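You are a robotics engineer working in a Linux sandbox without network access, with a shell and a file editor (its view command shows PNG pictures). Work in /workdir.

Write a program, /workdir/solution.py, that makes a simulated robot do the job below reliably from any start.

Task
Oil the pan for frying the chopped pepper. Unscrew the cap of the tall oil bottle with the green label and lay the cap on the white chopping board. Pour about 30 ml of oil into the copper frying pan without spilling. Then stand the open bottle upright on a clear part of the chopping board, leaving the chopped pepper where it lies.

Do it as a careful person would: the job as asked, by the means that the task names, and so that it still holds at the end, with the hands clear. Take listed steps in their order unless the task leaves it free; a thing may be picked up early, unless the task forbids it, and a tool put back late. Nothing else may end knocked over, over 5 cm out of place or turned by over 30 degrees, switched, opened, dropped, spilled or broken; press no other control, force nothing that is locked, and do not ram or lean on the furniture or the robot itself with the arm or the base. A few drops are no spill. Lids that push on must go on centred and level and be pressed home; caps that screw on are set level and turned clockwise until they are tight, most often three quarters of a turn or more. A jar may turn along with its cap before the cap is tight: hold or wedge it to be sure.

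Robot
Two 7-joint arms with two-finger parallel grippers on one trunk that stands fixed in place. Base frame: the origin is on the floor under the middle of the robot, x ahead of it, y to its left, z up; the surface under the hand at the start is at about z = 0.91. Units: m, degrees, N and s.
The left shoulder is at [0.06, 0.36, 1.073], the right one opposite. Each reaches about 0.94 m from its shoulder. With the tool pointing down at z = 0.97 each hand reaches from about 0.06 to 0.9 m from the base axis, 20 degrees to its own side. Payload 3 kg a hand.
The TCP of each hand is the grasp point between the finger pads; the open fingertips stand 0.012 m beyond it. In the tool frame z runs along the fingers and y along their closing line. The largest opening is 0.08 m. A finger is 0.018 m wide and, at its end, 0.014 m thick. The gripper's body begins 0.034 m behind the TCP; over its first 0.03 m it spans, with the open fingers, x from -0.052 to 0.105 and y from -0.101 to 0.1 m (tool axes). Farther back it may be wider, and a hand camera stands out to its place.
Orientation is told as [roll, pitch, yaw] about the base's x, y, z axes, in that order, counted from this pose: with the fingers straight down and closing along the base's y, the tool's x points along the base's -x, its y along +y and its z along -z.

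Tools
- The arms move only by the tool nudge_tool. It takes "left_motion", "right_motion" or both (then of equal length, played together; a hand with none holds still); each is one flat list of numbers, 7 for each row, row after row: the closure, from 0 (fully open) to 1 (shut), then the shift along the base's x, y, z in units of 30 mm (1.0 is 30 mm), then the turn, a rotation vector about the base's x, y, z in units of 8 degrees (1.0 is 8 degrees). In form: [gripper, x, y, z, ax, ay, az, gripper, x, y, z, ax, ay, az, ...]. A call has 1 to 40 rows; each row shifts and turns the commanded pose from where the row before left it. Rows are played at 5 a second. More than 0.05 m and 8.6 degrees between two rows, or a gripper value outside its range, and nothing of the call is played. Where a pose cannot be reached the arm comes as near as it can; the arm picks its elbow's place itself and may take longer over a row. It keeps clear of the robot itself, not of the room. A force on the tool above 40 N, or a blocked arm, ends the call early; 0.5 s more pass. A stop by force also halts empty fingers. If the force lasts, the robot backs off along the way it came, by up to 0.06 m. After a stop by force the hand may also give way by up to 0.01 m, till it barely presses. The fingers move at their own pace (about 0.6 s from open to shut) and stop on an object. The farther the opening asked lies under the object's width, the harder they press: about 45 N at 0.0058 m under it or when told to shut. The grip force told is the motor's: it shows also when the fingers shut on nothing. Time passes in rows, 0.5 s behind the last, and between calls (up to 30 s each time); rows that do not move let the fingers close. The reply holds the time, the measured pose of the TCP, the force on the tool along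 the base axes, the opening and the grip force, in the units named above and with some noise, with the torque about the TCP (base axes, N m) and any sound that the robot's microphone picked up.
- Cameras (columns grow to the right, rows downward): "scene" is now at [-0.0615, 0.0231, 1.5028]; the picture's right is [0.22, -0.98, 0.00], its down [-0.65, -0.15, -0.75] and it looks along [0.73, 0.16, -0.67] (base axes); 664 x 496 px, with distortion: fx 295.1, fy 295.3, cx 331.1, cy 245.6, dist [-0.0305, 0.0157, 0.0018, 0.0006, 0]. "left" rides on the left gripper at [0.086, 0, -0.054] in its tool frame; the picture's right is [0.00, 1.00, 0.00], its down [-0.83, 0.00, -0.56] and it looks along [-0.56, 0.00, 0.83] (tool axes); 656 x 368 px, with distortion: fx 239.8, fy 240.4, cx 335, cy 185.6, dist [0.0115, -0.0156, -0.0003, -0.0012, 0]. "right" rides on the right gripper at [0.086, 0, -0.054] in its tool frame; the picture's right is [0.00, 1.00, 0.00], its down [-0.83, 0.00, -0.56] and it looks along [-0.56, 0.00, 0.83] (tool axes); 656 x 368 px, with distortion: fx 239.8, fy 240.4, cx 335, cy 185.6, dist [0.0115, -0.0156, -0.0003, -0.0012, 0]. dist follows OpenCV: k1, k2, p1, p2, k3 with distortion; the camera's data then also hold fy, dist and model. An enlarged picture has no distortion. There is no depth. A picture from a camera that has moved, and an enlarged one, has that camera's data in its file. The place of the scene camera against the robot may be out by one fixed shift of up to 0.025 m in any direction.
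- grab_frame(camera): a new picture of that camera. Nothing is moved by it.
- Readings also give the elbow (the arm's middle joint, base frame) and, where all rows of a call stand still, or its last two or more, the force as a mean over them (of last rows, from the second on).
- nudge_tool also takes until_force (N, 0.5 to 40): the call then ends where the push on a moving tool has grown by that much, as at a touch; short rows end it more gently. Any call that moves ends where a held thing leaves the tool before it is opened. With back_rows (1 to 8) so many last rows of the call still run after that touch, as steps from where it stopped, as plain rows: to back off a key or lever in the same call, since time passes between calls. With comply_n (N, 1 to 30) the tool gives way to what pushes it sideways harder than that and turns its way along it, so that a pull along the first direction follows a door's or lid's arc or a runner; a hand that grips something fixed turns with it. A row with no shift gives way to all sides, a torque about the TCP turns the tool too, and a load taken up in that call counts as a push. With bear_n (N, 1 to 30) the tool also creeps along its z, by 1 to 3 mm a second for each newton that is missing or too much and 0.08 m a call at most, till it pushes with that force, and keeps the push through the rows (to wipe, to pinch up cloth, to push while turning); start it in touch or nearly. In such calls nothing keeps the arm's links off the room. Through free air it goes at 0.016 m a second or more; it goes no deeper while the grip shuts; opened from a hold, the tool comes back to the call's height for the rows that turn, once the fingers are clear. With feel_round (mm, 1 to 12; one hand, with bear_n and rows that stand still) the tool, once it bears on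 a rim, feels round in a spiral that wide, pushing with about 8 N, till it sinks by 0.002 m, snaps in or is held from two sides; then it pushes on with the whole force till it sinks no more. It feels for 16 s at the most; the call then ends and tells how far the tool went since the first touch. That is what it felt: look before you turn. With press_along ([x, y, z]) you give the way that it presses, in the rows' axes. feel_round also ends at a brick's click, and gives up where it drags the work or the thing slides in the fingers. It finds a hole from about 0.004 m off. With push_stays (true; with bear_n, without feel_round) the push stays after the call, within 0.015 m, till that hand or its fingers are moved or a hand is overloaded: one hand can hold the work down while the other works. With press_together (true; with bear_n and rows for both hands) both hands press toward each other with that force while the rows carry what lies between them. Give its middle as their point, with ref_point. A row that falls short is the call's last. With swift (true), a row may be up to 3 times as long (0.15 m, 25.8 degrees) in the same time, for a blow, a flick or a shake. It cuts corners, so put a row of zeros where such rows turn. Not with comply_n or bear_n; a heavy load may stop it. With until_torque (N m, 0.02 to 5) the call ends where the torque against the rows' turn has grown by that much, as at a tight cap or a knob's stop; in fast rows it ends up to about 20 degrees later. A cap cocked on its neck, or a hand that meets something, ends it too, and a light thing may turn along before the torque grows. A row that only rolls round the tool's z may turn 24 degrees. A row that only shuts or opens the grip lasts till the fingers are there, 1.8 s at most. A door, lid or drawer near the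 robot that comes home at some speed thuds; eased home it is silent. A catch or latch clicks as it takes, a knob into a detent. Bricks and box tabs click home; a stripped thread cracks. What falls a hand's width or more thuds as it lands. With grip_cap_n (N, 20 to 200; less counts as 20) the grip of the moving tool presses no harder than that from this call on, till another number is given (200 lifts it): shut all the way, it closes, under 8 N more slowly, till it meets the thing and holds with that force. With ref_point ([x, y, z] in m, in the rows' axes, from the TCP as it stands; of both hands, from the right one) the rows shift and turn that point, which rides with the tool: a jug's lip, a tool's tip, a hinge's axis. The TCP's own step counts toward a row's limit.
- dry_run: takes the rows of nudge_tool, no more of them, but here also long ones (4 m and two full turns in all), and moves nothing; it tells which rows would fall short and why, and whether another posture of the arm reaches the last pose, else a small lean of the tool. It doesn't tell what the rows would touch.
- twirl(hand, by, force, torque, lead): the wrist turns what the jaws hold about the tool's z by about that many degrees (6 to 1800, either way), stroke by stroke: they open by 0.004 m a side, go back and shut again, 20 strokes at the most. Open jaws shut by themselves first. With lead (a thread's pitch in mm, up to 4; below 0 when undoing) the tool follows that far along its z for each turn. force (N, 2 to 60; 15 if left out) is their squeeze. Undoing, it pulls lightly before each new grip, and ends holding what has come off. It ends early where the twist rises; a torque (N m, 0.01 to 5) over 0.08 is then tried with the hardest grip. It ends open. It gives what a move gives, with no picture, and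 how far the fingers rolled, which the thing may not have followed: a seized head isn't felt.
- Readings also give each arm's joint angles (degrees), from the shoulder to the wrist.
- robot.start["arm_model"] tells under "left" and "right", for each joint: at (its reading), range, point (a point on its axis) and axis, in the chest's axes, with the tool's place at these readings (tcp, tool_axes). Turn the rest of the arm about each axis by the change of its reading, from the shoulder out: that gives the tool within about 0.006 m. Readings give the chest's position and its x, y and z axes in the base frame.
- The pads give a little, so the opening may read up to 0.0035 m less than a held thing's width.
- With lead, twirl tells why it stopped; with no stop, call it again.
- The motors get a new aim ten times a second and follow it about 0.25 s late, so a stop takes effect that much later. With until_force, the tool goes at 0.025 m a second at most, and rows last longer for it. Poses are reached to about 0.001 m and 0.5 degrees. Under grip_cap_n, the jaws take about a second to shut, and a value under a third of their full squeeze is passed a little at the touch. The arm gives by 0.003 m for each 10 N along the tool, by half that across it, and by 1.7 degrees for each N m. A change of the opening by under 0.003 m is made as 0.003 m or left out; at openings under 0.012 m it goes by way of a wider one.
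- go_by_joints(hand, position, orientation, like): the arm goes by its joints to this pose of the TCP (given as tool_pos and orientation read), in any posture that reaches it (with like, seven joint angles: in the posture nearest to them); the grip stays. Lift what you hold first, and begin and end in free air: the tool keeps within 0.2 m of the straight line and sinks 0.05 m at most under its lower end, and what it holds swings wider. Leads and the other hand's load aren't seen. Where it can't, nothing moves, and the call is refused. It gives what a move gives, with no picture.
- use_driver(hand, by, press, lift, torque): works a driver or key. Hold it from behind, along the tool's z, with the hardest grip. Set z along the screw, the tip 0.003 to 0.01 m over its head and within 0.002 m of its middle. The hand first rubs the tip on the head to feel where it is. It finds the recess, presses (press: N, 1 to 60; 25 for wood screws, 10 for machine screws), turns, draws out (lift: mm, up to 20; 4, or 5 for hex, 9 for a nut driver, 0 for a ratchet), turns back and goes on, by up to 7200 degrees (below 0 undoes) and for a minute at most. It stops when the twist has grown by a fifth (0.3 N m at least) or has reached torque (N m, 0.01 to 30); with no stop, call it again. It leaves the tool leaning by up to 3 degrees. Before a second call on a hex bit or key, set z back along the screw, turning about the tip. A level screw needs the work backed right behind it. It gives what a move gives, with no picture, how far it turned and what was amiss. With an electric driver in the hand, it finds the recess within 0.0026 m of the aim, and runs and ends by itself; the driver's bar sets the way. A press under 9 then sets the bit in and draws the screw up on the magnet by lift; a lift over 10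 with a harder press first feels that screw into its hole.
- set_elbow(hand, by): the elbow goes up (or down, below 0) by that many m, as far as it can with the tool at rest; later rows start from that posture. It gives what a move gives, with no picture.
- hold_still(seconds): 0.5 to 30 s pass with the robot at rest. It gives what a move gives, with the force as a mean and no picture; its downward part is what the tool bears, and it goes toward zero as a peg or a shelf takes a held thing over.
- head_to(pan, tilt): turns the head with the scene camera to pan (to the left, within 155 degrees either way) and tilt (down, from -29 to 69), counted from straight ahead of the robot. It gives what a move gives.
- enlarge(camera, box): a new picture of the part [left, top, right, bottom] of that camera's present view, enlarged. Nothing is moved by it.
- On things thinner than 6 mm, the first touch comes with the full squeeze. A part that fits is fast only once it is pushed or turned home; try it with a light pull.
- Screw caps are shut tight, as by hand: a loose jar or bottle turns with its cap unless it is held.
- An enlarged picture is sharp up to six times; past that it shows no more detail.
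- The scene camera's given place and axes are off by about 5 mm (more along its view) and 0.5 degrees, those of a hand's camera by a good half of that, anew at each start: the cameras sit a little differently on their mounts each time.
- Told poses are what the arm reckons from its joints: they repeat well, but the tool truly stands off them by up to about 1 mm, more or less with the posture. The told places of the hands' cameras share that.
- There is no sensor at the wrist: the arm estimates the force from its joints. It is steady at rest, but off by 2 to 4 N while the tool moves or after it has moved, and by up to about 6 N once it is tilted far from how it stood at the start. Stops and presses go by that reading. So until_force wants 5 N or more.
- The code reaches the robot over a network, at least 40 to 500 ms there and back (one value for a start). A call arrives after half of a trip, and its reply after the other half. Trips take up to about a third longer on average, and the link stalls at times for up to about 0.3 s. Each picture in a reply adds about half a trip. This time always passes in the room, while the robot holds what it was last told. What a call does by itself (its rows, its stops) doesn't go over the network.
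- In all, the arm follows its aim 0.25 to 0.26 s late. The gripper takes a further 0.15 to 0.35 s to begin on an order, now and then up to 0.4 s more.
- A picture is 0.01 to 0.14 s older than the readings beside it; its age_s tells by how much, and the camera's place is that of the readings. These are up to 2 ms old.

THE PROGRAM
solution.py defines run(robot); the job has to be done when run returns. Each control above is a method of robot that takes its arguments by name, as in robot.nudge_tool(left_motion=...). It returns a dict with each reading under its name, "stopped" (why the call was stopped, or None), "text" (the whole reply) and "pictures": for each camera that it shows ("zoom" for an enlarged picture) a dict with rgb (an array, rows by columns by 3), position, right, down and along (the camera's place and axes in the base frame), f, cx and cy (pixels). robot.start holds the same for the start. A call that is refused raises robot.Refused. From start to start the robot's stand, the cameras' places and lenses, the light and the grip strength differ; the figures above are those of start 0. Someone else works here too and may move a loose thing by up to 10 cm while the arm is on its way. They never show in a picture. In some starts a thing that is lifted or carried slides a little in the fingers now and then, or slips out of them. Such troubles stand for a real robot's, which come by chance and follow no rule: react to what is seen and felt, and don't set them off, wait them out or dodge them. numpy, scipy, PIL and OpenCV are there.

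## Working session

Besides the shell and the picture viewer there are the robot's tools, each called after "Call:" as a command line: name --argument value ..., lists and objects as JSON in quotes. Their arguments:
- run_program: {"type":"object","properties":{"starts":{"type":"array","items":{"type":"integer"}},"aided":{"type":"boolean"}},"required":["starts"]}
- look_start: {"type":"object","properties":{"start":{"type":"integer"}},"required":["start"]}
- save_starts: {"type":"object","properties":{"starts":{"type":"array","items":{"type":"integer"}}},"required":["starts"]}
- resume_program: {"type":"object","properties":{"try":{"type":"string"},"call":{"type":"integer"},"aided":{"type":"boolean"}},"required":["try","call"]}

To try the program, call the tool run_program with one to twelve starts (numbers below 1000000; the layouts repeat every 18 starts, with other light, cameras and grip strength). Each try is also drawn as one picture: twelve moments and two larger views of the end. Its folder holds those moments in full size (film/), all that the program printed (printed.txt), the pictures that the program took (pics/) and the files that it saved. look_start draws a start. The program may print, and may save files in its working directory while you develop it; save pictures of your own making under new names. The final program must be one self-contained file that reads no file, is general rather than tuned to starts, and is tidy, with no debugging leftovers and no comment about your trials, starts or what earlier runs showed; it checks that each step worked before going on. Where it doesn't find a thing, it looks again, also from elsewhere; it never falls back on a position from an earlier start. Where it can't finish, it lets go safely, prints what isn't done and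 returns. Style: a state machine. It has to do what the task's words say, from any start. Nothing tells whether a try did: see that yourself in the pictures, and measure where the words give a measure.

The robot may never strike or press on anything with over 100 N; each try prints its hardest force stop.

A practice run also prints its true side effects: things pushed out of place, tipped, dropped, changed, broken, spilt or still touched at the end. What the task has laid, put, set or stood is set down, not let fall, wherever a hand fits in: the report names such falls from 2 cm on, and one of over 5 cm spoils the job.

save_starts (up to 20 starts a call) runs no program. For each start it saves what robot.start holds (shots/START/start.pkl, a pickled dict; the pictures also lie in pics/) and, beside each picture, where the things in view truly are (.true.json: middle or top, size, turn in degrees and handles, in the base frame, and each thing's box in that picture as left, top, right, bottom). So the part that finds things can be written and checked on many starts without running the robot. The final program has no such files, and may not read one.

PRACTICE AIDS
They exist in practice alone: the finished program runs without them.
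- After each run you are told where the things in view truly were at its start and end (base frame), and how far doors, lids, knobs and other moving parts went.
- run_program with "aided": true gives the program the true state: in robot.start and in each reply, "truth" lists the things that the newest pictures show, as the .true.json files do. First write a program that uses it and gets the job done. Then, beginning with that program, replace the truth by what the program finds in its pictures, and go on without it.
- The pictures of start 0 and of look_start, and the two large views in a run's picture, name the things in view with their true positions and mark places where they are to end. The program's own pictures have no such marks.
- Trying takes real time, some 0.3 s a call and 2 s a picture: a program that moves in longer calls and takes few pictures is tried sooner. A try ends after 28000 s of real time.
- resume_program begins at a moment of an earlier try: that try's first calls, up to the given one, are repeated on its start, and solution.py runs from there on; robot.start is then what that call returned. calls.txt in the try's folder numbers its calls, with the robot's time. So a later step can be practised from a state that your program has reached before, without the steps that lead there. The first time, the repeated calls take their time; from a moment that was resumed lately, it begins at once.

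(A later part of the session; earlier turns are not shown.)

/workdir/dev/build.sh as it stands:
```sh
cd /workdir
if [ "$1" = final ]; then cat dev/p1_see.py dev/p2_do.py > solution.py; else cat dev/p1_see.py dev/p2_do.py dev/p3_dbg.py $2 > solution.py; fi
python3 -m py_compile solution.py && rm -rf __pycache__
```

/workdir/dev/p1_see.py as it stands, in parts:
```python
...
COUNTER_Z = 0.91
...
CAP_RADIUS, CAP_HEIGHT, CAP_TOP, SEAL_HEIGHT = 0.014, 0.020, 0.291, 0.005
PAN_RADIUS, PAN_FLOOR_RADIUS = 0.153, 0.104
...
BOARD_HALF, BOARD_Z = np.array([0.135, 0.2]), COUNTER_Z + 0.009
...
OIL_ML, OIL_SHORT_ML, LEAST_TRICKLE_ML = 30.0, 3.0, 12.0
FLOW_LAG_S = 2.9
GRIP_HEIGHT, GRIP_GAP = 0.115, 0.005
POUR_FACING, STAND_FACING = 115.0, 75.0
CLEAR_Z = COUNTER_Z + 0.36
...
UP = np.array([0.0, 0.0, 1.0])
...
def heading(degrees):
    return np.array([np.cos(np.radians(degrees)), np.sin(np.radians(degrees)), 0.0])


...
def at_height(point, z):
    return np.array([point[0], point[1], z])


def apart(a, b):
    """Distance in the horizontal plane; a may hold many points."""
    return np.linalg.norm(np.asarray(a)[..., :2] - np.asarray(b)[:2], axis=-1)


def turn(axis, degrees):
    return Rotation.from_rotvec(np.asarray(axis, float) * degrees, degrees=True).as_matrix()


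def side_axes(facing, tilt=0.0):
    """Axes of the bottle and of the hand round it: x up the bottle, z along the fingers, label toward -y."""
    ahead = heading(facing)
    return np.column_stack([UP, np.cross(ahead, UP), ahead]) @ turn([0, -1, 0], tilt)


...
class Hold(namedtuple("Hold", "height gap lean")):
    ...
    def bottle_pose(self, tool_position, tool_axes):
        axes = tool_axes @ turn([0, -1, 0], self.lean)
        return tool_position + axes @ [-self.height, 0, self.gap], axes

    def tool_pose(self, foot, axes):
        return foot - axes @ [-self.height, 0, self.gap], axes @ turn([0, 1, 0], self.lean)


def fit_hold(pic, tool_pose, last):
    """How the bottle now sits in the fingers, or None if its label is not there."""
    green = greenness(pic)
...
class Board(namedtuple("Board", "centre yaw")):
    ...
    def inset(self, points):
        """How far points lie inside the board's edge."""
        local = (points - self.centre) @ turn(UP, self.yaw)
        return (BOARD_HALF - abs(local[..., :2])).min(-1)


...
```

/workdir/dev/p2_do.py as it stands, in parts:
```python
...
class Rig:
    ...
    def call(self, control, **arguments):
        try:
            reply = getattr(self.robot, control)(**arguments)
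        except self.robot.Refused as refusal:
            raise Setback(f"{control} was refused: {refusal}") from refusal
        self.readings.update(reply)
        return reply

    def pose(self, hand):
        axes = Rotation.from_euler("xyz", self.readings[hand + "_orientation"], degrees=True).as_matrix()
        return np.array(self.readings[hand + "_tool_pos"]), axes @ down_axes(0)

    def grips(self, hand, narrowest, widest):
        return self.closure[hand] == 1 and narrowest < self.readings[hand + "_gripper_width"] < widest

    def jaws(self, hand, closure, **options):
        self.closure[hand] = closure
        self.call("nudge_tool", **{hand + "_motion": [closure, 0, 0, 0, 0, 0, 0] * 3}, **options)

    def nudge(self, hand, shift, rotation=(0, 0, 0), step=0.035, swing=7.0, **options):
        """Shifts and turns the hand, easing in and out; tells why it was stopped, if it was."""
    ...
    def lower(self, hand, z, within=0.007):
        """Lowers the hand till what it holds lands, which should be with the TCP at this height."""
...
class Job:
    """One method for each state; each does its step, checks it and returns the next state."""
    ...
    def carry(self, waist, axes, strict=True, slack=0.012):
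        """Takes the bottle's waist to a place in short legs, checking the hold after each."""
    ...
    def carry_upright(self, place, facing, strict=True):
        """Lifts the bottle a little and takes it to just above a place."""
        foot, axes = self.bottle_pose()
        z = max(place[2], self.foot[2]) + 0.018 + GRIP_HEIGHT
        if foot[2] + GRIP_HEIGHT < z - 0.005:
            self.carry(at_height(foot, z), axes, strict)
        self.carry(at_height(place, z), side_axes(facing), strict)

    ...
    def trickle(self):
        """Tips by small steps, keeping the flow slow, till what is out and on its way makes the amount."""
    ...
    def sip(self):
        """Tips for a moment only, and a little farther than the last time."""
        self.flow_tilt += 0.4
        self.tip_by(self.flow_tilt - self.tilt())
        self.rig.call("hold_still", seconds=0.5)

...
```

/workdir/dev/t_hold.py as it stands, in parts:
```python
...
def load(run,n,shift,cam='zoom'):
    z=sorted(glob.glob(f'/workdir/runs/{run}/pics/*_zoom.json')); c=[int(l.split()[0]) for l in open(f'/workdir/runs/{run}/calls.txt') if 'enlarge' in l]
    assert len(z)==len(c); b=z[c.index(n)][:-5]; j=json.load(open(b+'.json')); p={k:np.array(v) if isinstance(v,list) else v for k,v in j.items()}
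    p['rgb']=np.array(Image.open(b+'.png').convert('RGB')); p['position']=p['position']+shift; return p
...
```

```bash
cd /workdir; sed -n 1,330p dev/p2_do.py
```

```text
# ---------------------------------------------------------------- the robot

class Setback(Exception):
    """A step did not go as it should."""


def within_reach(hand, point, reach):
    """The point, drawn toward the hand's shoulder till it is no farther from it than reach."""
    outward = at_height(point - SHOULDER[hand], 0)
    return point - outward * max(1 - reach / np.linalg.norm(outward), 0)


class Rig:
    """The robot's controls, in terms of poses."""

    def __init__(self, robot):
        self.robot = robot
        self.readings = dict(robot.start)
        self.closure = {"left": 0.0, "right": 0.0}
        self.scene = robot.start["pictures"]["scene"]
        self.scene_shift = np.zeros(3)

    def call(self, control, **arguments):
        try:
            reply = getattr(self.robot, control)(**arguments)
        except self.robot.Refused as refusal:
            raise Setback(f"{control} was refused: {refusal}") from refusal
        self.readings.update(reply)
        return reply

    def pose(self, hand):
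        axes = Rotation.from_euler("xyz", self.readings[hand + "_orientation"], degrees=True).as_matrix()
        return np.array(self.readings[hand + "_tool_pos"]), axes @ down_axes(0)

    def grips(self, hand, narrowest, widest):
        return self.closure[hand] == 1 and narrowest < self.readings[hand + "_gripper_width"] < widest

    def jaws(self, hand, closure, **options):
        self.closure[hand] = closure
        self.call("nudge_tool", **{hand + "_motion": [closure, 0, 0, 0, 0, 0, 0] * 3}, **options)

    def nudge(self, hand, shift, rotation=(0, 0, 0), step=0.035, swing=7.0, **options):
        """Shifts and turns the hand, easing in and out; tells why it was stopped, if it was."""
        count = int(np.ceil(max(np.linalg.norm(shift) / step, np.linalg.norm(rotation) / swing, 1)))
        shares = np.r_[1 / 3, 2 / 3, np.ones(count - 1), 2 / 3, 1 / 3] if count > 2 else np.ones(count)
        way = np.r_[np.divide(shift, 0.03), np.divide(rotation, 8)]
        rows = [np.r_[self.closure[hand], way * share] for share in shares / shares.sum()]
        for first in range(0, len(rows), 40):
            motion = {hand + "_motion": np.ravel(rows[first:first + 40]).tolist()}
            stopped = self.call("nudge_tool", **motion, **options)["stopped"]
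            if stopped:
                return stopped
        return None

    def way_to(self, hand, position, axes):
        here, facing = self.pose(hand)
        return position - here, Rotation.from_matrix(axes @ facing.T).as_rotvec(degrees=True)

    def move(self, hand, position, axes, slack=0.012, **options):
        """Takes the hand straight to a pose, and makes sure that it is there."""
        for _ in range(2):
            stopped = self.nudge(hand, *self.way_to(hand, position, axes), **options)
            if stopped:
                raise Setback(f"the {hand} hand was stopped: {stopped}")
            shift, rotation = map(np.linalg.norm, self.way_to(hand, position, axes))
            if shift < slack and rotation < 4:
                return
        raise Setback(f"the {hand} hand stays {shift:.3f} m and {rotation:.0f} degrees from its aim")

    def lower(self, hand, z, within=0.007):
        """Lowers the hand till what it holds lands, which should be with the TCP at this height."""
        for force in (7, 10, 13):
            way = z - within - 0.005 - self.pose(hand)[0][2]
            touched = self.nudge(hand, way * UP, step=0.003, until_force=force)
            if touched and abs(self.pose(hand)[0][2] - z) < within:
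                return
            if not touched or self.pose(hand)[0][2] < z:
                break
            self.nudge(hand, 0.004 * UP)
        raise Setback(f"what the {hand} hand holds did not land where it should")

    def rise(self, hand):
        """Draws the hand back along its fingers, then up above the bottle's height."""
        position, axes = self.pose(hand)
        if position[2] < CLEAR_Z - 0.01:
            position = position - 0.1 * axes[:, 2] + 0.02 * UP
            position[2] = min(position[2], CLEAR_Z)
            self.nudge(hand, *self.way_to(hand, position, axes), step=0.02)
        if position[2] < CLEAR_Z - 0.01:
            position = within_reach(hand, at_height(position, CLEAR_Z), 0.68)
            self.nudge(hand, *self.way_to(hand, position, axes))

    def park(self, hand):
        self.rise(hand)
        self.move(hand, PARK[hand], down_axes(0), slack=0.05)

    def look(self, camera):
        pic = self.call("grab_frame", camera=camera)["pictures"][camera]
        if camera != "scene":
            return pic
        self.scene = pic
        return self.corrected(pic)

    def look_round(self, head_pose):
        self.call("head_to", pan=head_pose[0], tilt=head_pose[1])
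        return self.look("scene")

    def corrected(self, scene_pic):
        return dict(scene_pic, position=scene_pic["position"] + self.scene_shift)

    def zoom(self, point, radius):
        """An enlarged picture of the scene round a point."""
        view = self.corrected(self.scene)
        size = np.array(view["rgb"].shape[1::-1])
        half = np.minimum(size * view["f"] * radius / ((point - view["position"]) @ view["along"]) / size[1], size / 2)
        middle = np.clip(project(view, point), half, size - half)
        box = [int(edge) for edge in (*(middle - half), *(middle + half))]
        return self.corrected(self.call("enlarge", camera="scene", box=box)["pictures"]["zoom"])

    def sight_cap(self, hand, top, above, reach):
        """Middle of the cap's top, from two turns of the wrist so that the camera's own error cancels, or None."""
        sightings = []
        for yaw in (-65, 35) if hand == "left" else (40, -60):
            for _ in range(2):
                self.move(hand, top + above * UP, down_axes(yaw))
                seen = fit_cap(self.look(hand), top, reach)
                if seen is None:
                    return None
                if apart(seen, top) < 0.02:
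                    break
                top = seen
            sightings.append((seen[:2], self.pose(hand)[1][:2, :2]))
        (first, first_axes), (second, second_axes) = sightings
        error = np.linalg.solve(first_axes - second_axes, first - second)
        return at_height(first - first_axes @ error, top[2]) if np.linalg.norm(error) < 0.015 else None


# ---------------------------------------------------------------- the job

State = Enum("State", "FIND_BOTTLE GRASP_BOTTLE UNSCREW_CAP FIND_CAP LAY_CAP POUR STAND_BOTTLE CHECK "
                      "RECOVER REGRIP DONE")


class Job:
    """One method for each state; each does its step, checks it and returns the next state."""

    def __init__(self, robot):
        self.rig = Rig(robot)
        self.foot, self.facing = None, 90.0      # where the bottle last stood
        self.hold = None                         # how it sits in the right hand, while it is held
        self.cap_off, self.cap_held = False, False
        self.cap = None                          # middle of the cap's top, where it was last seen
        self.cap_laid = False
        self.board, self.pan, self.gauge = None, None, None
        self.oil, self.flow_tilt = 0.0, None
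        self.bottle_stood = False

    @property
    def poured(self):
        return self.oil >= OIL_ML - OIL_SHORT_ML

    def undone(self):
        steps = [(self.cap_off, "unscrewing the cap"), (self.cap_laid, "laying the cap on the board"),
                 (self.poured, f"pouring {OIL_ML:.0f} ml (about {self.oil:.0f} ml are in the pan)"),
                 (self.bottle_stood, "standing the bottle on the board")]
        return [name for done, name in steps if not done]

    def next_step(self):
        if self.cap_off and not self.cap_laid:
            return State.LAY_CAP if self.cap_held else State.FIND_CAP
        if self.bottle_stood:
            return State.CHECK
        if self.hold is None:
            return State.FIND_BOTTLE
        if not self.cap_off:
            return State.UNSCREW_CAP
        return State.STAND_BOTTLE if self.poured else State.POUR

    # ------------------------------------------------------------ taking the bottle

    def see_bottle(self, near, facings):
        return fit_standing_bottle(self.rig.zoom(near + 0.11 * UP, 0.15), near, facings)

    def confirm_bottle(self, within):
        seen = self.see_bottle(self.foot, [self.facing])
        if seen is None or apart(seen[0], self.foot) > within:
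            raise Setback("the bottle is no longer where it was")
        return seen

    def search_bottle(self):
        for attempt, head_pose in enumerate(HEAD_POSES[:1] + HEAD_POSES):
            if attempt == 1:
                self.rig.park("right")
            rough = spot_bottle(self.rig.look_round(head_pose))
            if rough is not None and self.board is not None and self.board.inset(rough) > 0:
                rough = at_height(rough, BOARD_Z)
            seen = None if rough is None else self.see_bottle(rough, range(50, 131, 20))
            if seen is not None:
                return seen
        raise Setback("no upright bottle with a green label is in sight")

    def find_bottle(self):
        """Finds the bottle by its label, fixes its place by its cap, and brings the hand down beside it."""
        rig = self.rig
        rig.rise("right")
        rig.park("left")
        self.foot, self.facing = self.search_bottle()
        if not self.cap_off:
            top = rig.sight_cap("right", self.foot + CAP_TOP * UP, 0.09, 0.08)
            if top is None:
                raise Setback("the cap is not seen on the bottle")
            seen_foot, _ = self.confirm_bottle(0.008)
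            self.foot = top - CAP_TOP * UP
            shift = fit_camera_shift(rig.zoom(seen_foot + 0.17 * UP, 0.17), self.foot, seen_foot, self.facing)
            if np.linalg.norm(rig.scene_shift + shift) > 0.06:
                raise Setback("the cap is not seen over the label")
            rig.scene_shift = rig.scene_shift + shift
        for back, height in ((0.14, 0.34), (0.13, 0.17), (0.065, GRIP_HEIGHT)):
            self.confirm_bottle(0.008)
            rig.move("right", self.foot - back * heading(self.facing) + height * UP, side_axes(self.facing))
        return State.GRASP_BOTTLE

    def grasp_bottle(self):
        """From just beside the bottle, takes it by its body."""
        rig = self.rig
        self.foot, self.facing = self.confirm_bottle(0.03)
        hold = Hold(GRIP_HEIGHT, GRIP_GAP, 0.0)
        position, axes = hold.tool_pose(self.foot, side_axes(self.facing))
        rig.move("right", position - 0.06 * axes[:, 2], axes, slack=0.003)
        rig.move("right", position, axes, step=0.005, until_force=10)
        self.confirm_bottle(0.008)
        rig.jaws("right", 1.0)
        self.hold = hold
        self.check_hold()
        return self.next_step()

    # ------------------------------------------------------------ moving the bottle

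    def bottle_pose(self):
        return self.hold.bottle_pose(*self.rig.pose("right"))

    def tilt(self):
        return float(np.degrees(np.arccos(np.clip(self.bottle_pose()[1][2, 0], -1, 1))))

    def check_hold(self, strict=True, pic=None):
        """Sees how the bottle sits in the fingers. A small slide is allowed for, a large one is a setback."""
        foot, axes = self.bottle_pose()
        pic = self.rig.zoom(foot + 0.1 * axes[:, 0], 0.15) if pic is None else pic
        if not self.rig.grips("right", 0.045, 0.076):
            raise Setback("the bottle is not in the hand")
        hold = fit_hold(pic, self.rig.pose("right"), self.hold)
        if hold is not None and (abs(np.subtract(hold, self.hold)) > [0.003, 0.004, 2.7]).any():
            self.hold = hold
        if strict and (hold is None or abs(hold.height - GRIP_HEIGHT) > 0.014 or hold.gap > 0.016 or abs(hold.lean) > 8):
            raise Setback("the bottle is not seen well seated in the fingers")

    def carry(self, waist, axes, strict=True, slack=0.012):
        """Takes the bottle's waist to a place in short legs, checking the hold after each."""
        for _ in range(40):
            foot, now = self.bottle_pose()
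            shift = waist - foot - GRIP_HEIGHT * now[:, 0]
            rotation = Rotation.from_matrix(axes @ now.T).as_rotvec(degrees=True)
            legs = int(np.ceil(max(np.linalg.norm(shift) / 0.035, np.linalg.norm(rotation) / 15, 1)))
            then = turn(rotation, 1 / legs) @ now
            then_foot = foot + GRIP_HEIGHT * (now[:, 0] - then[:, 0]) + shift / legs
            self.rig.move("right", *self.hold.tool_pose(then_foot, then), slack=slack, step=0.012, swing=4)
            self.check_hold(strict)
            if legs == 1:
                return
        raise Setback("the bottle does not follow the hand")

    def carry_upright(self, place, facing, strict=True):
        """Lifts the bottle a little and takes it to just above a place."""
        foot, axes = self.bottle_pose()
        z = max(place[2], self.foot[2]) + 0.018 + GRIP_HEIGHT
        if foot[2] + GRIP_HEIGHT < z - 0.005:
            self.carry(at_height(foot, z), axes, strict)
        self.carry(at_height(place, z), side_axes(facing), strict)

    def set_down(self, z):
        foot, _ = self.bottle_pose()
        self.rig.lower("right", self.rig.pose("right")[0][2] + z - foot[2])
        self.check_hold(strict=False)
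        foot, axes = self.bottle_pose()
        self.foot, self.facing = at_height(foot, z), azimuth(axes[:, 2])

    def let_go(self):
        """Opens the hand, slowly at first, and draws it back from the standing bottle."""
        self.rig.jaws("right", 0.16)
        self.rig.jaws("right", 0.0)
        self.hold = None
        self.rig.nudge("right", -0.06 * heading(self.facing), step=0.015)

    def put_back(self):
        """Stands the held bottle on the counter: where it is if that is free, else where it last stood."""
        if self.tilt() > 30:
            self.tip_back()
        foot, axes = self.bottle_pose()
        self.carry(foot + GRIP_HEIGHT * UP, side_axes(azimuth(axes[:, 2])), strict=False)
        near_board = self.board is not None and self.board.inset(foot) > -0.05
        near_pan = self.pan is not None and apart(foot, self.pan) < PAN_RADIUS + 0.07
        if near_board or near_pan or apart(foot, self.foot) > 0.02:
            self.carry_upright(self.foot, self.facing, strict=False)
        self.set_down(self.foot[2])
        self.let_go()

    def regrip(self):
        self.put_back()
        return State.GRASP_BOTTLE

    # ------------------------------------------------------------ the board and the cap

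    def survey_board(self):
        """Looks down on the board with the left camera, and gives that picture."""
        rig = self.rig
        rig.rise("left")
        guess = self.board or fit_board(rig.look("scene"), WORK_CENTRE, 0.45) or Board(WORK_CENTRE + [0.1, 0], 0)
        centre = guess.centre[:2]
        for aside in (0.0, 0.12, -0.1):
            stand = within_reach("left", at_height(centre + [-0.18, 0.12 + aside], CLEAR_Z), 0.68)
            rig.move("left", stand, down_axes(-25, 10), slack=0.03)
            pic = rig.look("left")
            board = fit_board(pic, centre, 0.3)
            if board is not None:
                self.board = board
                return pic
        raise Setback("the chopping board is not in sight")
```

```bash
cd /workdir; sed -n 331,700p dev/p2_do.py; cat dev/p3_dbg.py
```

```text
    def unscrew_cap(self):
        """The right hand holds the bottle on the counter, within reach of the left, which undoes the cap."""
        rig = self.rig
        if apart(self.foot, SHOULDER["left"]) > 0.665:
            self.carry_upright(self.unscrewing_place(), self.facing)
            self.set_down(self.foot[2])
        rig.rise("left")
        foot, axes = self.bottle_pose()
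        top = at_height(foot + CAP_TOP * axes[:, 0], self.foot[2] + CAP_TOP)
        rig.move("left", top + [-0.03, 0.03, 0.07], down_axes(-45), slack=0.03)
        top = rig.sight_cap("left", top, 0.027, 0.03)
        if top is None:
            raise Setback("the cap is not seen on the bottle")
        rig.move("left", top + 0.027 * UP, down_axes(0))
        rig.move("left", top - 0.005 * UP, down_axes(0), slack=0.002, step=0.012)
        reply = rig.call("twirl", hand="left", by=-900, force=30, torque=2, lead=-3)
        if "come off" not in reply["text"]:
            rig.jaws("left", 0.0)
            raise Setback(f"the cap has not come off: {reply['stopped']}")
        self.cap_off, self.cap = True, top
        return self.lift_cap()

    def unscrewing_place(self):
        """The free place nearest to the bottle at which the left hand reaches over the cap."""
        pic = self.rig.look("scene")
        pan, board = self.find_pan(), fit_board(pic, WORK_CENTRE, 0.45)
        places = plan_grid(self.foot, 0.25, 0.005, self.foot[2]).reshape(-1, 3)
        free = (apart(places, pan) > PAN_RADIUS + 0.08) & (places[:, 0] > min(self.foot[0], pan[0]) - 0.03)
        if board is not None:
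            free &= board.inset(places) < -0.07
        cost = apart(places, self.foot) + 10 * np.maximum(apart(places, SHOULDER["left"]) - 0.65, 0)
        return places[np.argmin(np.where(free, cost, np.inf))]

    def lift_cap(self):
        self.rig.jaws("left", 1.0, grip_cap_n=20)
        self.cap_held = True
        self.rig.nudge("left", 0.035 * UP, step=0.008)
        self.check_cap()
        return State.LAY_CAP

    def check_cap(self):
        if not self.rig.grips("left", 0.016, 0.038):
            raise Setback("the cap is not in the left hand")

    def lay_cap(self):
        """Lays the cap on a bare part of the board that the left hand reaches, well away from the bottle."""
        rig = self.rig
        pic = self.survey_board()
        self.check_cap()
        places, room = clearance(pic, self.board.centre, 0.25)
        room = np.minimum(room, self.board.inset(places))
        merit = (np.minimum(room, 0.055) - 0.1 * apart(places, SHOULDER["left"])
                 - np.maximum(0.19 - apart(places, self.foot), 0))
        place = places[peak(merit)]
        if room[peak(merit)] < 0.03:
            raise Setback("the board has no room for the cap")
        outward = place - SHOULDER["left"]
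        axes = down_axes(azimuth(outward), np.clip(200 * (apart(outward, (0, 0)) - 0.74), 10, 30))
        for height in (0.22, 0.1):
            self.cap = rig.pose("left")[0]
            rig.move("left", place - height * axes[:, 2], axes, slack=0.02)
            self.check_cap()
        self.cap = place + CAP_HEIGHT * UP
        _, room = clearance(rig.look("left"), place, 0.03)
        if room[len(room) // 2, len(room) // 2] < 0.02:
            raise Setback("the place for the cap is no longer bare")
        rig.move("left", place + 0.036 * UP, axes, step=0.015)
        rig.lower("left", BOARD_Z + 0.02, within=0.01)
        self.release_cap()
        self.see_cap_on_board(rig.look("left"))
        return self.next_step()

    def release_cap(self):
        """Opens the hand, and does so afresh if the cap goes aside with a finger; then draws the hand back."""
        rig = self.rig
        held = cap_offset(rig.look("left"), *rig.pose("left"))
        for _ in range(4):
            rig.jaws("left", 0.25)
            if abs(cap_offset(rig.look("left"), *rig.pose("left")) - held) < 0.006:
                break
            rig.jaws("left", 1.0)
            rig.nudge("left", -0.002 * UP, step=0.001, until_force=7)
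        rig.jaws("left", 0.25)
        self.cap_held = False
        rig.nudge("left", -0.08 * rig.pose("left")[1][:, 2], step=0.02)
        rig.closure["left"] = 0.0

    def see_cap_on_board(self, pic):
        cap = fit_cap(pic, self.cap, 0.13)
        self.cap_laid = cap is not None and self.board.inset(cap) > 0.02
        if not self.cap_laid:
            raise Setback("the cap is not seen on the board")
        self.cap = cap

    def find_cap(self):
        """Looks for a cap that has got away, on the bottle's neck first, and picks it up."""
        rig = self.rig
        rig.jaws("left", 0.0)
        pic = self.survey_board()
        neck = self.foot + CAP_TOP * UP
        if self.hold is not None and fit_cap(rig.zoom(neck, 0.08), neck, 0.02) is not None:
            self.cap_off = False
            return State.UNSCREW_CAP
        near = at_height(self.cap, COUNTER_Z + CAP_HEIGHT)
        top = fit_cap(pic, near, 0.35)
        for x, y in ((0.45, 0.1), (0.35, -0.05), (0.3, 0.3), (0.55, 0.35)):
            if top is not None:
                break
            rig.move("left", np.array([x, y, CLEAR_Z + 0.03]), down_axes(-20), slack=0.03)
            top = fit_cap(rig.look("left"), near, 0.45)
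        if top is None:
            raise Setback("the cap is not in sight")
        ground = BOARD_Z if self.board.inset(top) > 0 else COUNTER_Z
        self.cap = at_height(top, ground + CAP_HEIGHT)
        outward = self.cap - SHOULDER["left"]
        axes = down_axes(azimuth(outward), np.clip(200 * (apart(outward, (0, 0)) - 0.74), 0, 30))
        rig.move("left", self.cap - 0.2 * axes[:, 2], axes, slack=0.03)
        rig.move("left", self.cap - 0.05 * axes[:, 2], axes)
        top = fit_cap(rig.look("left"), self.cap, 0.05)
        if top is None:
            raise Setback("the cap is not where it was seen")
        rig.move("left", top - 0.04 * axes[:, 2], axes)
        rig.move("left", top - 0.004 * UP, axes, step=0.005, until_force=8)
        return self.lift_cap()

    # ------------------------------------------------------------ pouring

    def find_pan(self):
        for head_pose in [None] + HEAD_POSES:
            pic = self.rig.look("scene") if head_pose is None else self.rig.look_round(head_pose)
            rough = fit_pan(pic, WORK_CENTRE, 0.55)
            self.pan = None if rough is None else fit_pan(self.rig.zoom(rough, 0.17), rough, 0.04)
            if self.pan is not None:
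                return self.pan
        raise Setback("the frying pan is not in sight")

    def tip_to(self, tilt, strict=True):
        """Puts the bottle at this tilt on its way from upright beside the pan to mouth over the middle."""
        tilts = [0, 20, 55, 70]
        back = np.interp(tilt, tilts, [0.24, 0.23, 0.19, 0.185])
        z = COUNTER_Z + np.interp(tilt, tilts, [0.135, 0.147, 0.14, 0.12])
        waist = at_height(self.pan - back * heading(POUR_FACING), z)
        waist = within_reach("right", waist, max(0.76, apart(waist, SHOULDER["right"]) - 0.03))
        self.carry(waist, side_axes(POUR_FACING, tilt), strict, slack=0.02)

    def tip_back(self):
        for tilt in (60, 20, 0):
            if tilt < self.tilt():
                self.tip_to(tilt, strict=False)

    def watch_pan(self):
        """A picture of pan and label together, in which both are where they should be."""
        pic = self.rig.zoom(self.pan - 0.06 * heading(POUR_FACING) + 0.01 * UP, 0.2)
        pan = fit_pan(pic, self.pan, 0.12)
        if pan is None or apart(pan, self.pan) > 0.015:
            raise Setback("the pan is no longer where it was")
        return pic

    def pour(self):
        """Tips the bottle over the pan till the puddle is as large as the oil asked for makes it."""
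        rig = self.rig
        rig.park("left")
        self.find_pan()
        self.carry_upright(at_height(self.pan - 0.24 * heading(POUR_FACING), COUNTER_Z), POUR_FACING)
        for tilt in (20, 55):
            self.watch_pan()
            self.tip_to(tilt)
        self.gauge = self.gauge or Gauge(self.watch_pan(), self.pan)
        for _ in range(12):
            self.tip_to(65 if self.flow_tilt is None else self.flow_tilt - 5)
            self.watch_pan()
            try:
                self.trickle() if OIL_ML - self.oil > LEAST_TRICKLE_ML else self.sip()
            finally:
                self.tip_by(-12)
            rig.call("hold_still", seconds=4)
            self.oil = self.gauge.millilitres(self.watch_pan(), self.pan)
            if self.poured:
                self.tip_back()
                return self.next_step()
        raise Setback("too little oil has come")

    def tip_by(self, degrees):
        self.rig.nudge("right", np.zeros(3), -degrees * self.bottle_pose()[1][:, 1], swing=6)

    def trickle(self):
        """Tips by small steps, keeping the flow slow, till what is out and on its way makes the amount."""
        readings = []
        lean = self.hold.lean
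        while self.tilt() < 110 and len(readings) < 150:
            pic = self.watch_pan()
            readings.append((self.rig.readings["time_s"], self.gauge.millilitres(pic, self.pan)))
            (then, before), (now, volume) = readings[-2:][0], readings[-1]
            rate = max(volume - before, 0) / max(now - then, 0.5)
            flowing = rate > 0.3
            if flowing:
                self.flow_tilt = self.tilt() - 1
            if volume + FLOW_LAG_S * rate >= OIL_ML:
                return
            self.check_hold(pic=pic)
            if abs(self.hold.lean - lean) > 2.5:
                return
            if flowing:
                self.tip_by(-0.5 if rate > 4 else 0.0)
            else:
                self.tip_by(np.interp(self.tilt(), [70, 85], [2.0, 0.5]))
        raise Setback("no more oil comes")

    def sip(self):
        """Tips for a moment only, and a little farther than the last time."""
        self.flow_tilt += 0.4
        self.tip_by(self.flow_tilt - self.tilt())
        self.rig.call("hold_still", seconds=0.5)

    # ------------------------------------------------------------ finishing

    def stand_bottle(self):
        """Stands the bottle on the barest part of the board."""
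        rig = self.rig
        self.carry_upright(self.foot, STAND_FACING)
        pic = self.survey_board()
        places, room = clearance(pic, self.board.centre, 0.25)
        margin = np.minimum(room - 0.04, self.board.inset(places) - 0.04)
        merit = np.minimum(margin, 0.02) - 0.04 * apart(places, self.foot)
        place = places[peak(merit)]
        if margin[peak(merit)] < 0.003:
            raise Setback("the board has no room for the bottle")
        self.carry_upright(place, STAND_FACING)
        board = fit_board(rig.look("left"), self.board.centre, 0.15)
        if board is None or apart(board.centre, self.board.centre) > 0.012:
            raise Setback("the board is no longer where it was")
        self.carry_upright(place, STAND_FACING)
        self.set_down(BOARD_Z)
        self.let_go()
        self.bottle_stood = True
        return State.CHECK

    def check(self):
        """With the hands clear, makes sure that bottle and cap are on the board."""
        self.rig.park("right")
        self.see_cap_on_board(self.survey_board())
        self.rig.park("left")
        seen = self.see_bottle(self.foot, [self.facing])
        if seen is None or self.board.inset(seen[0]) < BOTTLE_HALF:
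            self.bottle_stood = False
            raise Setback("the bottle is not seen standing on the board")
        return State.DONE

    # ------------------------------------------------------------ setbacks

    def recover(self):
        """Sees what the hands still hold, and picks the state that mends the setback."""
        self.cap_held = self.cap_held and self.rig.grips("left", 0.016, 0.038)
        if self.hold is None:
            return self.next_step()
        if not self.rig.grips("right", 0.02, 0.078):
            self.rig.jaws("right", 0.0)
            self.hold = None
            return self.next_step()
        if self.tilt() > 30:
            self.tip_back()
        try:
            self.check_hold()
        except Setback:
            self.rig.rise("left")
            return State.REGRIP
        return self.next_step()

    def put_cap_down(self):
        if self.cap_held:
            self.rig.rise("left")
            place = at_height(self.foot + [-0.05, 0.16, 0], COUNTER_Z)
            for z in (CLEAR_Z, COUNTER_Z + 0.08):
                self.rig.move("left", at_height(place, z), down_axes(-90), slack=0.03)
            self.rig.nudge("left", -0.08 * UP, step=0.004, until_force=7)
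            self.rig.jaws("left", 0.0)

    def put_bottle_down(self):
        try:
            if self.hold is not None:
                self.put_back()
        except Setback:
            if self.tilt() > 15 or not self.rig.nudge("right", -0.08 * UP, step=0.003, until_force=15):
                raise
            self.let_go()
        self.rig.rise("right")

    def give_up(self):
        """Sets down what the hands hold, and takes them out of the way."""
        for action in (self.put_cap_down, lambda: self.rig.park("left"), self.put_bottle_down):
            try:
                action()
            except Setback as setback:
                print(f"While letting go: {setback}.")


def run(robot):
    job = Job(robot)
    state, setbacks = State.FIND_BOTTLE, Counter()
    while state is not State.DONE:
        try:
            state = getattr(job, state.name.lower())()
        except Setback as setback:
            print(f"{state.name}: {setback}.")
            setbacks[state] += 1
            if setbacks[state] > 4:
                job.give_up()
                print("Not done: " + "; ".join(job.undone() or ["the last check"]) + ".")
                return
            state = State.RECOVER
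    print(f"Done: about {job.oil:.0f} ml of oil are in the pan; cap and bottle are on the board.")


# ---- development only
import pickle as _pk
np.set_printoptions(precision=3, suppress=True, linewidth=200)
_LOG = []; _TR = open("trace.txt", "w")
def _t(*a): print(*a, file=_TR, flush=True)
def _fmt(v):
    if isinstance(v, dict): return "pic"
    if isinstance(v, (tuple, list)): return "(" + ", ".join(_fmt(x) for x in v) + ")"
    if isinstance(v, np.ndarray): return str(v) if v.size < 5 else "arr"
    return f"{v:.3f}" if isinstance(v, float) else str(v)
_N = [0]; _SC = [0]; _ST = ["-"]
_climb = climb
def climb(*a):
    r = _climb(*a); _SC[0] = r[1]; return r
def _wrap(name):
    f = globals()[name]
    def g(*a, **k):
        r = f(*a, **k); _t("   ", _N[0], name, "->", _fmt(r), f"s{_SC[0]:.2f}")
        if name not in ("fit_hold", "fit_pan") or r is None: _LOG.append((_N[0], _ST[0], name, [tuple(x) if isinstance(x, tuple) else x for x in a], None if name == "clearance" else tuple(r) if isinstance(r, tuple) else r))
        return r
    globals()[name] = g
for _n in "spot_bottle fit_standing_bottle fit_camera_shift fit_hold fit_cap cap_offset fit_pan fit_board clearance".split(): _wrap(_n)
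_call = Rig.call
def _c(s, control, **k):
    r = _call(s, control, **k); _N[0] += 1; t = s.readings
    if control not in ("enlarge", "grab_frame"):
        h = "left" if "left_motion" in k or k.get("hand") == "left" else "right"
        _t(_N[0], control, t["time_s"], h[0], t[h + "_tool_pos"], t[h + "_orientation"], "F", t[h + "_contact_force"], "w", t[h + "_gripper_width"], "q", np.round(t[h + "_joint angles"]).astype(int), r["stopped"] or "")
    for l in r["text"].split("\n"):
        if l.startswith("sound") or "heard" in l: _t("SOUND", l); print("SOUND", _N[0], _ST[0], l)
    return r
Rig.call = _c
_ml = Gauge.millilitres; _V = []
def _m(s, pic, pan):
    v = _ml(s, pic, pan); _t("    ML", round(v, 1), "tilt", round(_J[0].tilt(), 1)); _V.append(f"{_J[0].tilt():.1f}:{v:.1f}") if v > 0 else None; return v
Gauge.millilitres = _m
_J = [None]
def _ws(name):
    f = getattr(Job, name)
    def g(s):
        _J[0] = s; _ST[0] = name; _t("STATE", name, _N[0])
        try: return f(s)
        except Setback as e: _t("SETBACK", e); print("at call", _N[0], end=" "); raise
    setattr(Job, name, g)
for _s in State:
    if _s is not State.DONE: _ws(_s.name.lower())
def _level(j, tag):
    p = j.rig.call("enlarge", camera="right", box=[215, 60, 455, 368])["pictures"]["zoom"]; _LOG.append((_N[0], tag, "level", [p, j.foot, j.facing], j.oil))
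_g = Job.grasp_bottle; _k = Job.check
Job.grasp_bottle = lambda s: (_level(s, "before"), _g(s))[1]
Job.check = lambda s: (_level(s, "after"), _k(s))[1]
_run = run
def run(robot):
    try: _run(robot)
    finally:
        print(" ".join(_V)); _pk.dump(_LOG, open("log.pkl", "wb"))
```

```bash
cd /workdir; cat dev/tr.sh; cat dev/x_res.py; cat dev/x_find.py; ls runs | tail -14; for d in runs/040_*; do echo $d $(grep -a "nudge_tool" $d/trace.txt | grep -a -i "touch\|force\|push" | awk '{print $4, $7}' | tr -d '],' | tr '\n' ';'); done
```

```text
# usage: tr.sh run from to
awk -v a=$2 -v b=$3 '{n=($1=="STATE")?$3:$1; if(n+0>0) c=n+0; if(c>=a&&c<=b) print}' /workdir/runs/$1/trace.txt | sed 's/nudge_tool/n/; s/ q \[[^]]*\]//' | cut -c1-150

FLOW_LAG_S = 4.5; LEAST_TRICKLE_ML = 16
def run(robot):
    robot.start["pictures"] = dict(robot.start.get("pictures") or {}, scene=None)
    job = Job(robot); _J[0] = job; rig = job.rig; rig.closure["right"] = 1.0; rig.look("scene")
    job.hold = Hold(GRIP_HEIGHT, GRIP_GAP, 0.0); job.cap_off = job.cap_laid = True
    foot, ax = job.bottle_pose(); job.foot = at_height(foot, COUNTER_Z)
    sf, fa = fit_standing_bottle(rig.zoom(foot + .11 * UP, .15), foot, [azimuth(ax[:, 2])])
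    sh, _ = fit_camera_shift(rig.zoom(foot + .11 * UP, .15), foot, sf, fa); rig.scene_shift = sh; print(sh)
    try: job.pour()
    finally: print(" ".join(_V))

class _Stop(Exception): pass
_fcs = fit_camera_shift
def fit_camera_shift(*a):
    _J[0].rig.scene_shift = _fcs(*a); raise _Stop
def run(robot):
    job = Job(robot)
    try: job.find_bottle()
    except _Stop: pass
    except Setback as e: print(e)
    rig = job.rig; rig.look("scene"); T = {t["name"]: t for t in rig.readings["truth"]}
    pan = at_height(np.array(T["frying pan"]["centre"]) - [0, .097, 0], PAN_RIM_Z)
    print(rig.scene_shift, "pan err mm", (1000 * (job.find_pan() - pan)).round(0))
    _pk.dump(_LOG, open("log.pkl", "wb"))
036_start33
036_start35
040_start26
040_start33
040_start35
040_start36
040_start37
040_start38
040_start39
040_start40
040_start41
040_start42
040_start43
040_start44
runs/040_start26 r 1.0248;l 0.9373;r 1.0412;r 1.0397;r 1.0398;r 1.0397;r 1.0398;
runs/040_start33 r 1.0251;l 0.9365;r 1.0345;
runs/040_start35 r 1.0437;r 1.0247;l 0.9384;r 1.0391;
runs/040_start36 r 1.0259;l 0.936;r 1.0348;
runs/040_start37 l 0.9359;r 1.0381;
runs/040_start38 r 1.0247;l 0.9372;r 1.0337;
runs/040_start39 r 1.0496;r 1.0492;r 1.0246;l 0.9377;r 1.0333;
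runs/040_start40 l 0.9357;r 1.0332;
runs/040_start41 r 1.0259;l 0.9357;r 1.0347;
runs/040_start42 r 1.0256;l 0.9395;r 1.0394;r 1.0334;
runs/040_start43 l 0.9362;r 1.0344;
runs/040_start44 r 1.0254;l 0.9361;r 1.0339;
```

```bash
cd /workdir; grep -a -n "left the tool" -B6 -A14 runs/040_start39/trace.txt | cut -c1-210
```

```text
102-91 nudge_tool 134.6 l [0.6205, 0.0725, 1.2695] [0.0, -10.2, -24.6] F [-1.2, 1.0, -1.2] w 0.0318 q [19  8  9 83 -2 80  4] 
103-    92 fit_board -> ([ 0.809 -0.05   0.919], 2.206) s0.73
104-    92 clearance -> (arr, arr) s0.73
105-93 nudge_tool 137.2 l [0.6902, 0.088, 1.1361] [-0.1, -9.8, -23.5] F [-0.4, 0.3, -0.5] w 0.0318 q [17 17  8 89 -2 64  1] 
106-94 nudge_tool 139.2 l [0.7094, 0.08, 1.018] [-0.1, -9.8, -23.5] F [-0.1, 2.1, 0.1] w 0.0318 q [17 26  7 94 -4 51  2] 
107-    95 clearance -> (arr, arr) s0.73
108:96 nudge_tool 141.1 l [0.7237, 0.0741, 0.9631] [0.2, -10.0, -23.1] F [-0.7, 2.2, -1.2] w 0.0277 q [18 32  6 92 -5 46  3] stopped in row 7 (left hand): the held thing left the tool; the commanded pose is now
109:SETBACK the left hand was stopped: stopped in row 7 (left hand): the held thing left the tool; the commanded pose is now the measured one
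110-STATE recover 96
111-    97 fit_hold -> (0.120, 0.005, 0.706) s0.75
112-STATE lay_cap 97
113-98 nudge_tool 143.7 l [0.7071, 0.0801, 1.0815] [0.2, -10.1, -23.1] F [0.5, 0.7, -0.6] w 0.0 q [17 22  7 90 -4 58  2] 
114-99 nudge_tool 146.1 l [0.6853, 0.0909, 1.2698] [0.2, -10.1, -23.1] F [0.6, 1.2, -1.0] w 0.0 q [18 19  8 66 -3 85  2] 
115-100 nudge_tool 147.1 l [0.6294, 0.0701, 1.2695] [0.2, -10.0, -24.8] F [-0.7, 0.6, -1.7] w 0.0 q [19 10  9 80 -2 81  3] 
116-    101 fit_board -> ([ 0.808 -0.051  0.919], 2.582) s0.75
117-SETBACK the cap is not in the left hand
118-STATE recover 101
119-    102 fit_hold -> (0.120, 0.005, 0.649) s0.76
120-STATE find_cap 102
121-103 nudge_tool 149.5 l [0.629, 0.0698, 1.2699] [0.1, -9.9, -24.8] F [-0.9, 0.3, -1.5] w 0.0798 q [19 10  9 80 -2 81  3] 
122-104 nudge_tool 150.3 l [0.6282, 0.0687, 1.2699] [0.1, -9.9, -25.4] F [-0.8, 0.6, -1.0] w 0.0798 q [19 10  9 80 -2 81  3] 
123-    105 fit_board -> ([ 0.807 -0.05   0.919], 2.515) s0.74
```

```bash
cd /workdir; grep -a -n "STATE\|SETBACK" runs/040_start26/trace.txt | cut -c1-120; awk '/STATE stand_bottle/{f=1} f' runs/040_start26/trace.txt | grep -a "fit_hold\|STATE\|SETBACK\|stopped" | cut -c1-110 | awk '{printf "%s | ", $0} NR%2==0{print ""}' | sed 's/  */ /g; s/fit_hold -> //g' | cut -c1-200 | head -50
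```

```text
1:STATE find_bottle 0
20:STATE grasp_bottle 19
27:STATE unscrew_cap 25
51:STATE lay_cap 48
68:STATE pour 63
254:STATE stand_bottle 180
259:SETBACK the bottle is not seen well seated in the fingers
260:STATE recover 184
262:STATE regrip 185
280:STATE grasp_bottle 203
287:STATE stand_bottle 209
322:SETBACK what the right hand holds did not land where it should
323:STATE recover 242
325:STATE stand_bottle 243
371:STATE check 288
STATE stand_bottle 180 | 182 (0.126, 0.007, -3.317) s0.74 | 
 184 (0.131, 0.006, -3.232) s0.75 | SETBACK the bottle is not seen well seated in the fingers | 
STATE recover 184 | 185 (0.131, 0.005, -3.263) s0.75 | 
STATE regrip 185 | 187 (0.130, 0.006, -3.263) s0.75 | 
 189 (0.130, 0.006, -3.345) s0.75 | 191 (0.130, 0.006, -3.259) s0.75 | 
 193 (0.131, 0.006, -3.369) s0.75 | 195 (0.131, 0.005, -3.414) s0.75 | 
 197 (0.131, 0.006, -3.411) s0.76 | 198 nudge_tool 249.7 r [0.5342, -0.0887, 1.0412] [-2.5, 86.9, -93.0] F [2.7, 5.1, -6.4] w 0.0615 q [ 9 8 | 
 199 (0.131, 0.006, -3.323) s0.75 | STATE grasp_bottle 203 | 
 209 (0.114, 0.005, -0.236) s0.79 | STATE stand_bottle 209 | 
 211 (0.114, 0.005, -0.327) s0.79 | 213 (0.115, 0.005, 0.147) s0.77 | 
 217 (0.115, 0.005, 0.140) s0.78 | 219 (0.114, 0.004, 0.207) s0.78 | 
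 221 (0.113, 0.004, 0.177) s0.77 | 223 (0.113, 0.004, 0.187) s0.76 | 
 225 (0.113, 0.003, 0.160) s0.76 | 227 (0.112, 0.003, 0.094) s0.75 | 
 229 (0.111, 0.003, 0.122) s0.75 | 231 (0.111, 0.003, 0.110) s0.74 | 
 233 (0.110, 0.002, 0.031) s0.74 | 236 (0.111, 0.002, 0.118) s0.74 | 
237 nudge_tool 297.1 r [0.7779, -0.0178, 1.0397] [-167.0, 89.9, 88.3] F [4.0, 3.3, -5.1] w 0.0615 q [ 14 40 | 239 nudge_tool 300.2 r [0.7777, -0.0169, 1.0398] [139.9, 89.8, 35.3] F [3.6, 2.4, -6.6] w 
241 nudge_tool 303.2 r [0.7778, -0.0175, 1.0397] [137.0, 89.8, 32.3] F [2.8, 2.0, -5.4] w 0.0615 q [ 13 40 | SETBACK what the right hand holds did not land where it should | 
STATE recover 242 | 243 (0.117, 0.002, 0.141) s0.72 | 
STATE stand_bottle 243 | 245 (0.117, 0.002, 0.097) s0.72 | 
 247 (0.118, 0.003, 0.180) s0.73 | 249 (0.118, 0.003, 0.131) s0.73 | 
 251 (0.118, 0.003, 0.216) s0.74 | 253 (0.119, 0.004, 0.304) s0.74 | 
 255 (0.119, 0.004, 0.248) s0.74 | 257 (0.120, 0.004, 0.283) s0.75 | 
 259 (0.120, 0.005, 0.165) s0.76 | 263 (0.120, 0.004, 0.191) s0.76 | 
 265 (0.120, 0.004, 0.179) s0.75 | 267 (0.119, 0.004, 0.138) s0.74 | 
 269 (0.119, 0.003, 0.119) s0.74 | 271 (0.118, 0.003, 0.145) s0.74 | 
 273 (0.118, 0.003, 0.157) s0.73 | 275 (0.118, 0.002, 0.169) s0.73 | 
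 277 (0.117, 0.002, 0.105) s0.73 | 279 (0.116, 0.002, 0.176) s0.72 | 
 282 (0.117, 0.002, 0.058) s0.72 | 283 nudge_tool 349.4 r [0.7774, -0.0144, 1.0398] [-165.3, 89.8, 89.7] F [4.7, 4.2, -5.4] w 0.0615 q [ 13 40 | 
 284 (0.117, 0.002, 0.078) s0.72 | STATE check 288 | 
```

```bash
cd /workdir; python3 - <<'EOF'
import re
p='dev/p2_do.py'; s=open(p).read()
def rep(a,b):
    global s
    assert s.count(a)==1,(s.count(a),a)
    s=s.replace(a,b)
rep('''    def lower(self, hand, z, within=0.007):
        """Lowers the hand till what it holds lands, which should be with the TCP at this height."""
        for force in (7, 10, 13):
            way = z - within - 0.005 - self.pose(hand)[0][2]
            touched = self.nudge(hand, way * UP, step=0.003, until_force=force)
            if touched and abs(self.pose(hand)[0][2] - z) < within:
                return
            if not touched or self.pose(hand)[0][2] < z:
                break
            self.nudge(hand, 0.004 * UP)
''','''    def lower(self, hand, z):
        """Lowers the hand till its load lands, with the TCP at about z. An early touch is tried more firmly."""
        for force, early in ((7, 0.007), (10, 0.012), (13, 0.016)):
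            if not self.nudge(hand, (z - 0.016 - self.pose(hand)[0][2]) * UP, step=0.003, until_force=force):
                break
            if self.pose(hand)[0][2] < z + early:
                return
            self.nudge(hand, 0.004 * UP)
''')
rep('''rig.lower("left", BOARD_Z + 0.02, within=0.01)''','''rig.lower("left", BOARD_Z + CAP_HEIGHT)''')
rep('''        foot, axes = self.bottle_pose()
        z = max(place[2], self.foot[2]) + 0.018 + GRIP_HEIGHT
''','''        foot, axes = self.bottle_pose()
        z = (BOARD_Z if self.near_board(foot) else place[2]) + 0.018 + GRIP_HEIGHT
''')
rep('''        near_board = self.board is not None and self.board.inset(foot) > -0.05
        near_pan = self.pan is not None and apart(foot, self.pan) < PAN_RADIUS + 0.07
        if near_board or near_pan or apart(foot, self.foot) > 0.02:
''','''        near_pan = self.pan is not None and apart(foot, self.pan) < PAN_RADIUS + 0.07
        if near_pan or self.near_board(foot) or apart(foot, self.foot) > 0.02:
''')
rep('''        """Stands the held bottle on the counter: where it is if that is free, else where it last stood."""''',
    '''        """Stands the held bottle where it last stood."""''')
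rep('''    def check_hold(self, strict=True, pic=None):''','''    def near_board(self, point):
        return self.board is not None and self.board.inset(point) > -0.05

    def check_hold(self, strict=True, pic=None):''')
rep('''        if strict and (hold is None or abs(hold.height - GRIP_HEIGHT) > 0.014 or hold.gap > 0.016 or abs(hold.lean) > 8):
''','''        if strict and (hold is None or not hold.well_seated()):
''')
rep('''                self.trickle() if OIL_ML - self.oil > LEAST_TRICKLE_ML else self.sip()
''','''                if OIL_ML - self.oil > LEAST_TRICKLE_ML:
                    self.trickle()
                else:
                    self.sip()
''')
rep('''        self.cap_held = self.cap_held and self.rig.grips("left", 0.016, 0.038)
''','''        self.rig.call("hold_still", seconds=1)
        self.cap_held = self.cap_held and self.rig.grips("left", 0.016, 0.038)
''')
rep('''            if setbacks[state] > 4:''','''            if setbacks[state] > MOST_SETBACKS:''')
open(p,'w').write(s)
p='dev/p1_see.py'; s=open(p).read()
rep('''        return foot - axes @ [-self.height, 0, self.gap], axes @ turn([0, 1, 0], self.lean)
''','''        return foot - axes @ [-self.height, 0, self.gap], axes @ turn([0, 1, 0], self.lean)

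    def well_seated(self):
        return abs(self.height - GRIP_HEIGHT) < 0.014 and self.gap < 0.016 and abs(self.lean) < 8
''')
rep('''FLOW_LAG_S = 2.9
''','''FLOW_LAG_S = 2.9
MOST_SETBACKS = 6
''')
open(p,'w').write(s)
EOF
sh dev/build.sh dev; grep -n "put_back" -A14 dev/p2_do.py | sed -n 1,16p; grep -a "held thing\|stopped in row" -r runs/0[34]*/trace.txt | grep -a "held thing" | cut -c1-60
```

```text
297:    def put_back(self):
298-        """Stands the held bottle where it last stood."""
299-        if self.tilt() > 30:
300-            self.tip_back()
301-        foot, axes = self.bottle_pose()
302-        self.carry(foot + GRIP_HEIGHT * UP, side_axes(azimuth(axes[:, 2])), strict=False)
303-        near_pan = self.pan is not None and apart(foot, self.pan) < PAN_RADIUS + 0.07
304-        if near_pan or self.near_board(foot) or apart(foot, self.foot) > 0.02:
305-            self.carry_upright(self.foot, self.facing, strict=False)
306-        self.set_down(self.foot[2])
307-        self.let_go()
308-
309-    def regrip(self):
310:        self.put_back()
311-        return State.GRASP_BOTTLE
312-
runs/040_start39/trace.txt:96 nudge_tool 141.1 l [0.7237, 0.
runs/040_start39/trace.txt:SETBACK the left hand was stopped
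```

```bash
cd /workdir; python3 - <<'EOF'
p='dev/p2_do.py'; s=open(p).read()
def rep(a,b):
    global s
    assert s.count(a)==1,(s.count(a),a)
    s=s.replace(a,b)
rep('''    def carry(self, waist, axes, strict=True, slack=0.012):
        """Takes the bottle's waist to a place in short legs, checking the hold after each."""
        for _ in range(40):
''','''    def carry(self, waist, axes, strict=True, slack=0.012, watch=None):
        """Takes the bottle's waist to a place in short legs, calling watch before each and checking the hold after."""
        for _ in range(40):
            if watch is not None:
                watch()
''')
rep('''    def carry_upright(self, place, facing, strict=True):''','''    def carry_upright(self, place, facing, strict=True, watch=None):''')
rep('''        self.carry(at_height(place, z), side_axes(facing), strict)
''','''        self.carry(at_height(place, z), side_axes(facing), strict, watch=watch)
''')
rep('''        self.carry_upright(at_height(self.pan - 0.24 * heading(POUR_FACING), COUNTER_Z), POUR_FACING)
''','''        beside_pan = at_height(self.pan - 0.24 * heading(POUR_FACING), COUNTER_Z)
        self.carry_upright(beside_pan, POUR_FACING, watch=self.watch_pan)
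''')
open(p,'w').write(s)
EOF
cat > dev/x_drop.py <<'EOF'

class _Stop(Exception): pass
_cc = Job.check_cap; _K = [0, 0]
def _drop(s):
    _K[0] += 1
    if _K[0] == _K[1]:
        print("DROP at", s.rig.pose("left")[0]); s.rig.jaws("left", 0.0); s.rig.jaws("left", 1.0)
    _cc(s)
Job.check_cap = _drop
def _stop(s): raise _Stop
Job.pour = _stop
_run2 = run
def run(robot):
    _K[1] = 1 + int(abs(robot.start["left_tool_pos"][0]) * 1e4) % 4
    print("drop at check", _K[1])
    try: _run2(robot)
    except _Stop: print("reached POUR")
EOF
sh dev/build.sh dev dev/x_drop.py; python3 - <<'EOF'
import pickle
for s in range(0,20):
    st=pickle.load(open(f'/workdir/shots/{s}/start.pkl','rb'))
    print(s, 1+int(abs(st["left_tool_pos"][0])*1e4)%4, end=' | ')
EOF
```

```text
0 4 | 1 4 | 2 4 | 3 2 | 4 3 | 5 2 | 6 4 | 7 1 | 8 3 | 9 2 | 10 1 | 11 3 | 12 1 | 13 3 | 14 1 | 15 3 | 16 4 | 17 4 | 18 2 | 19 4 | 
```

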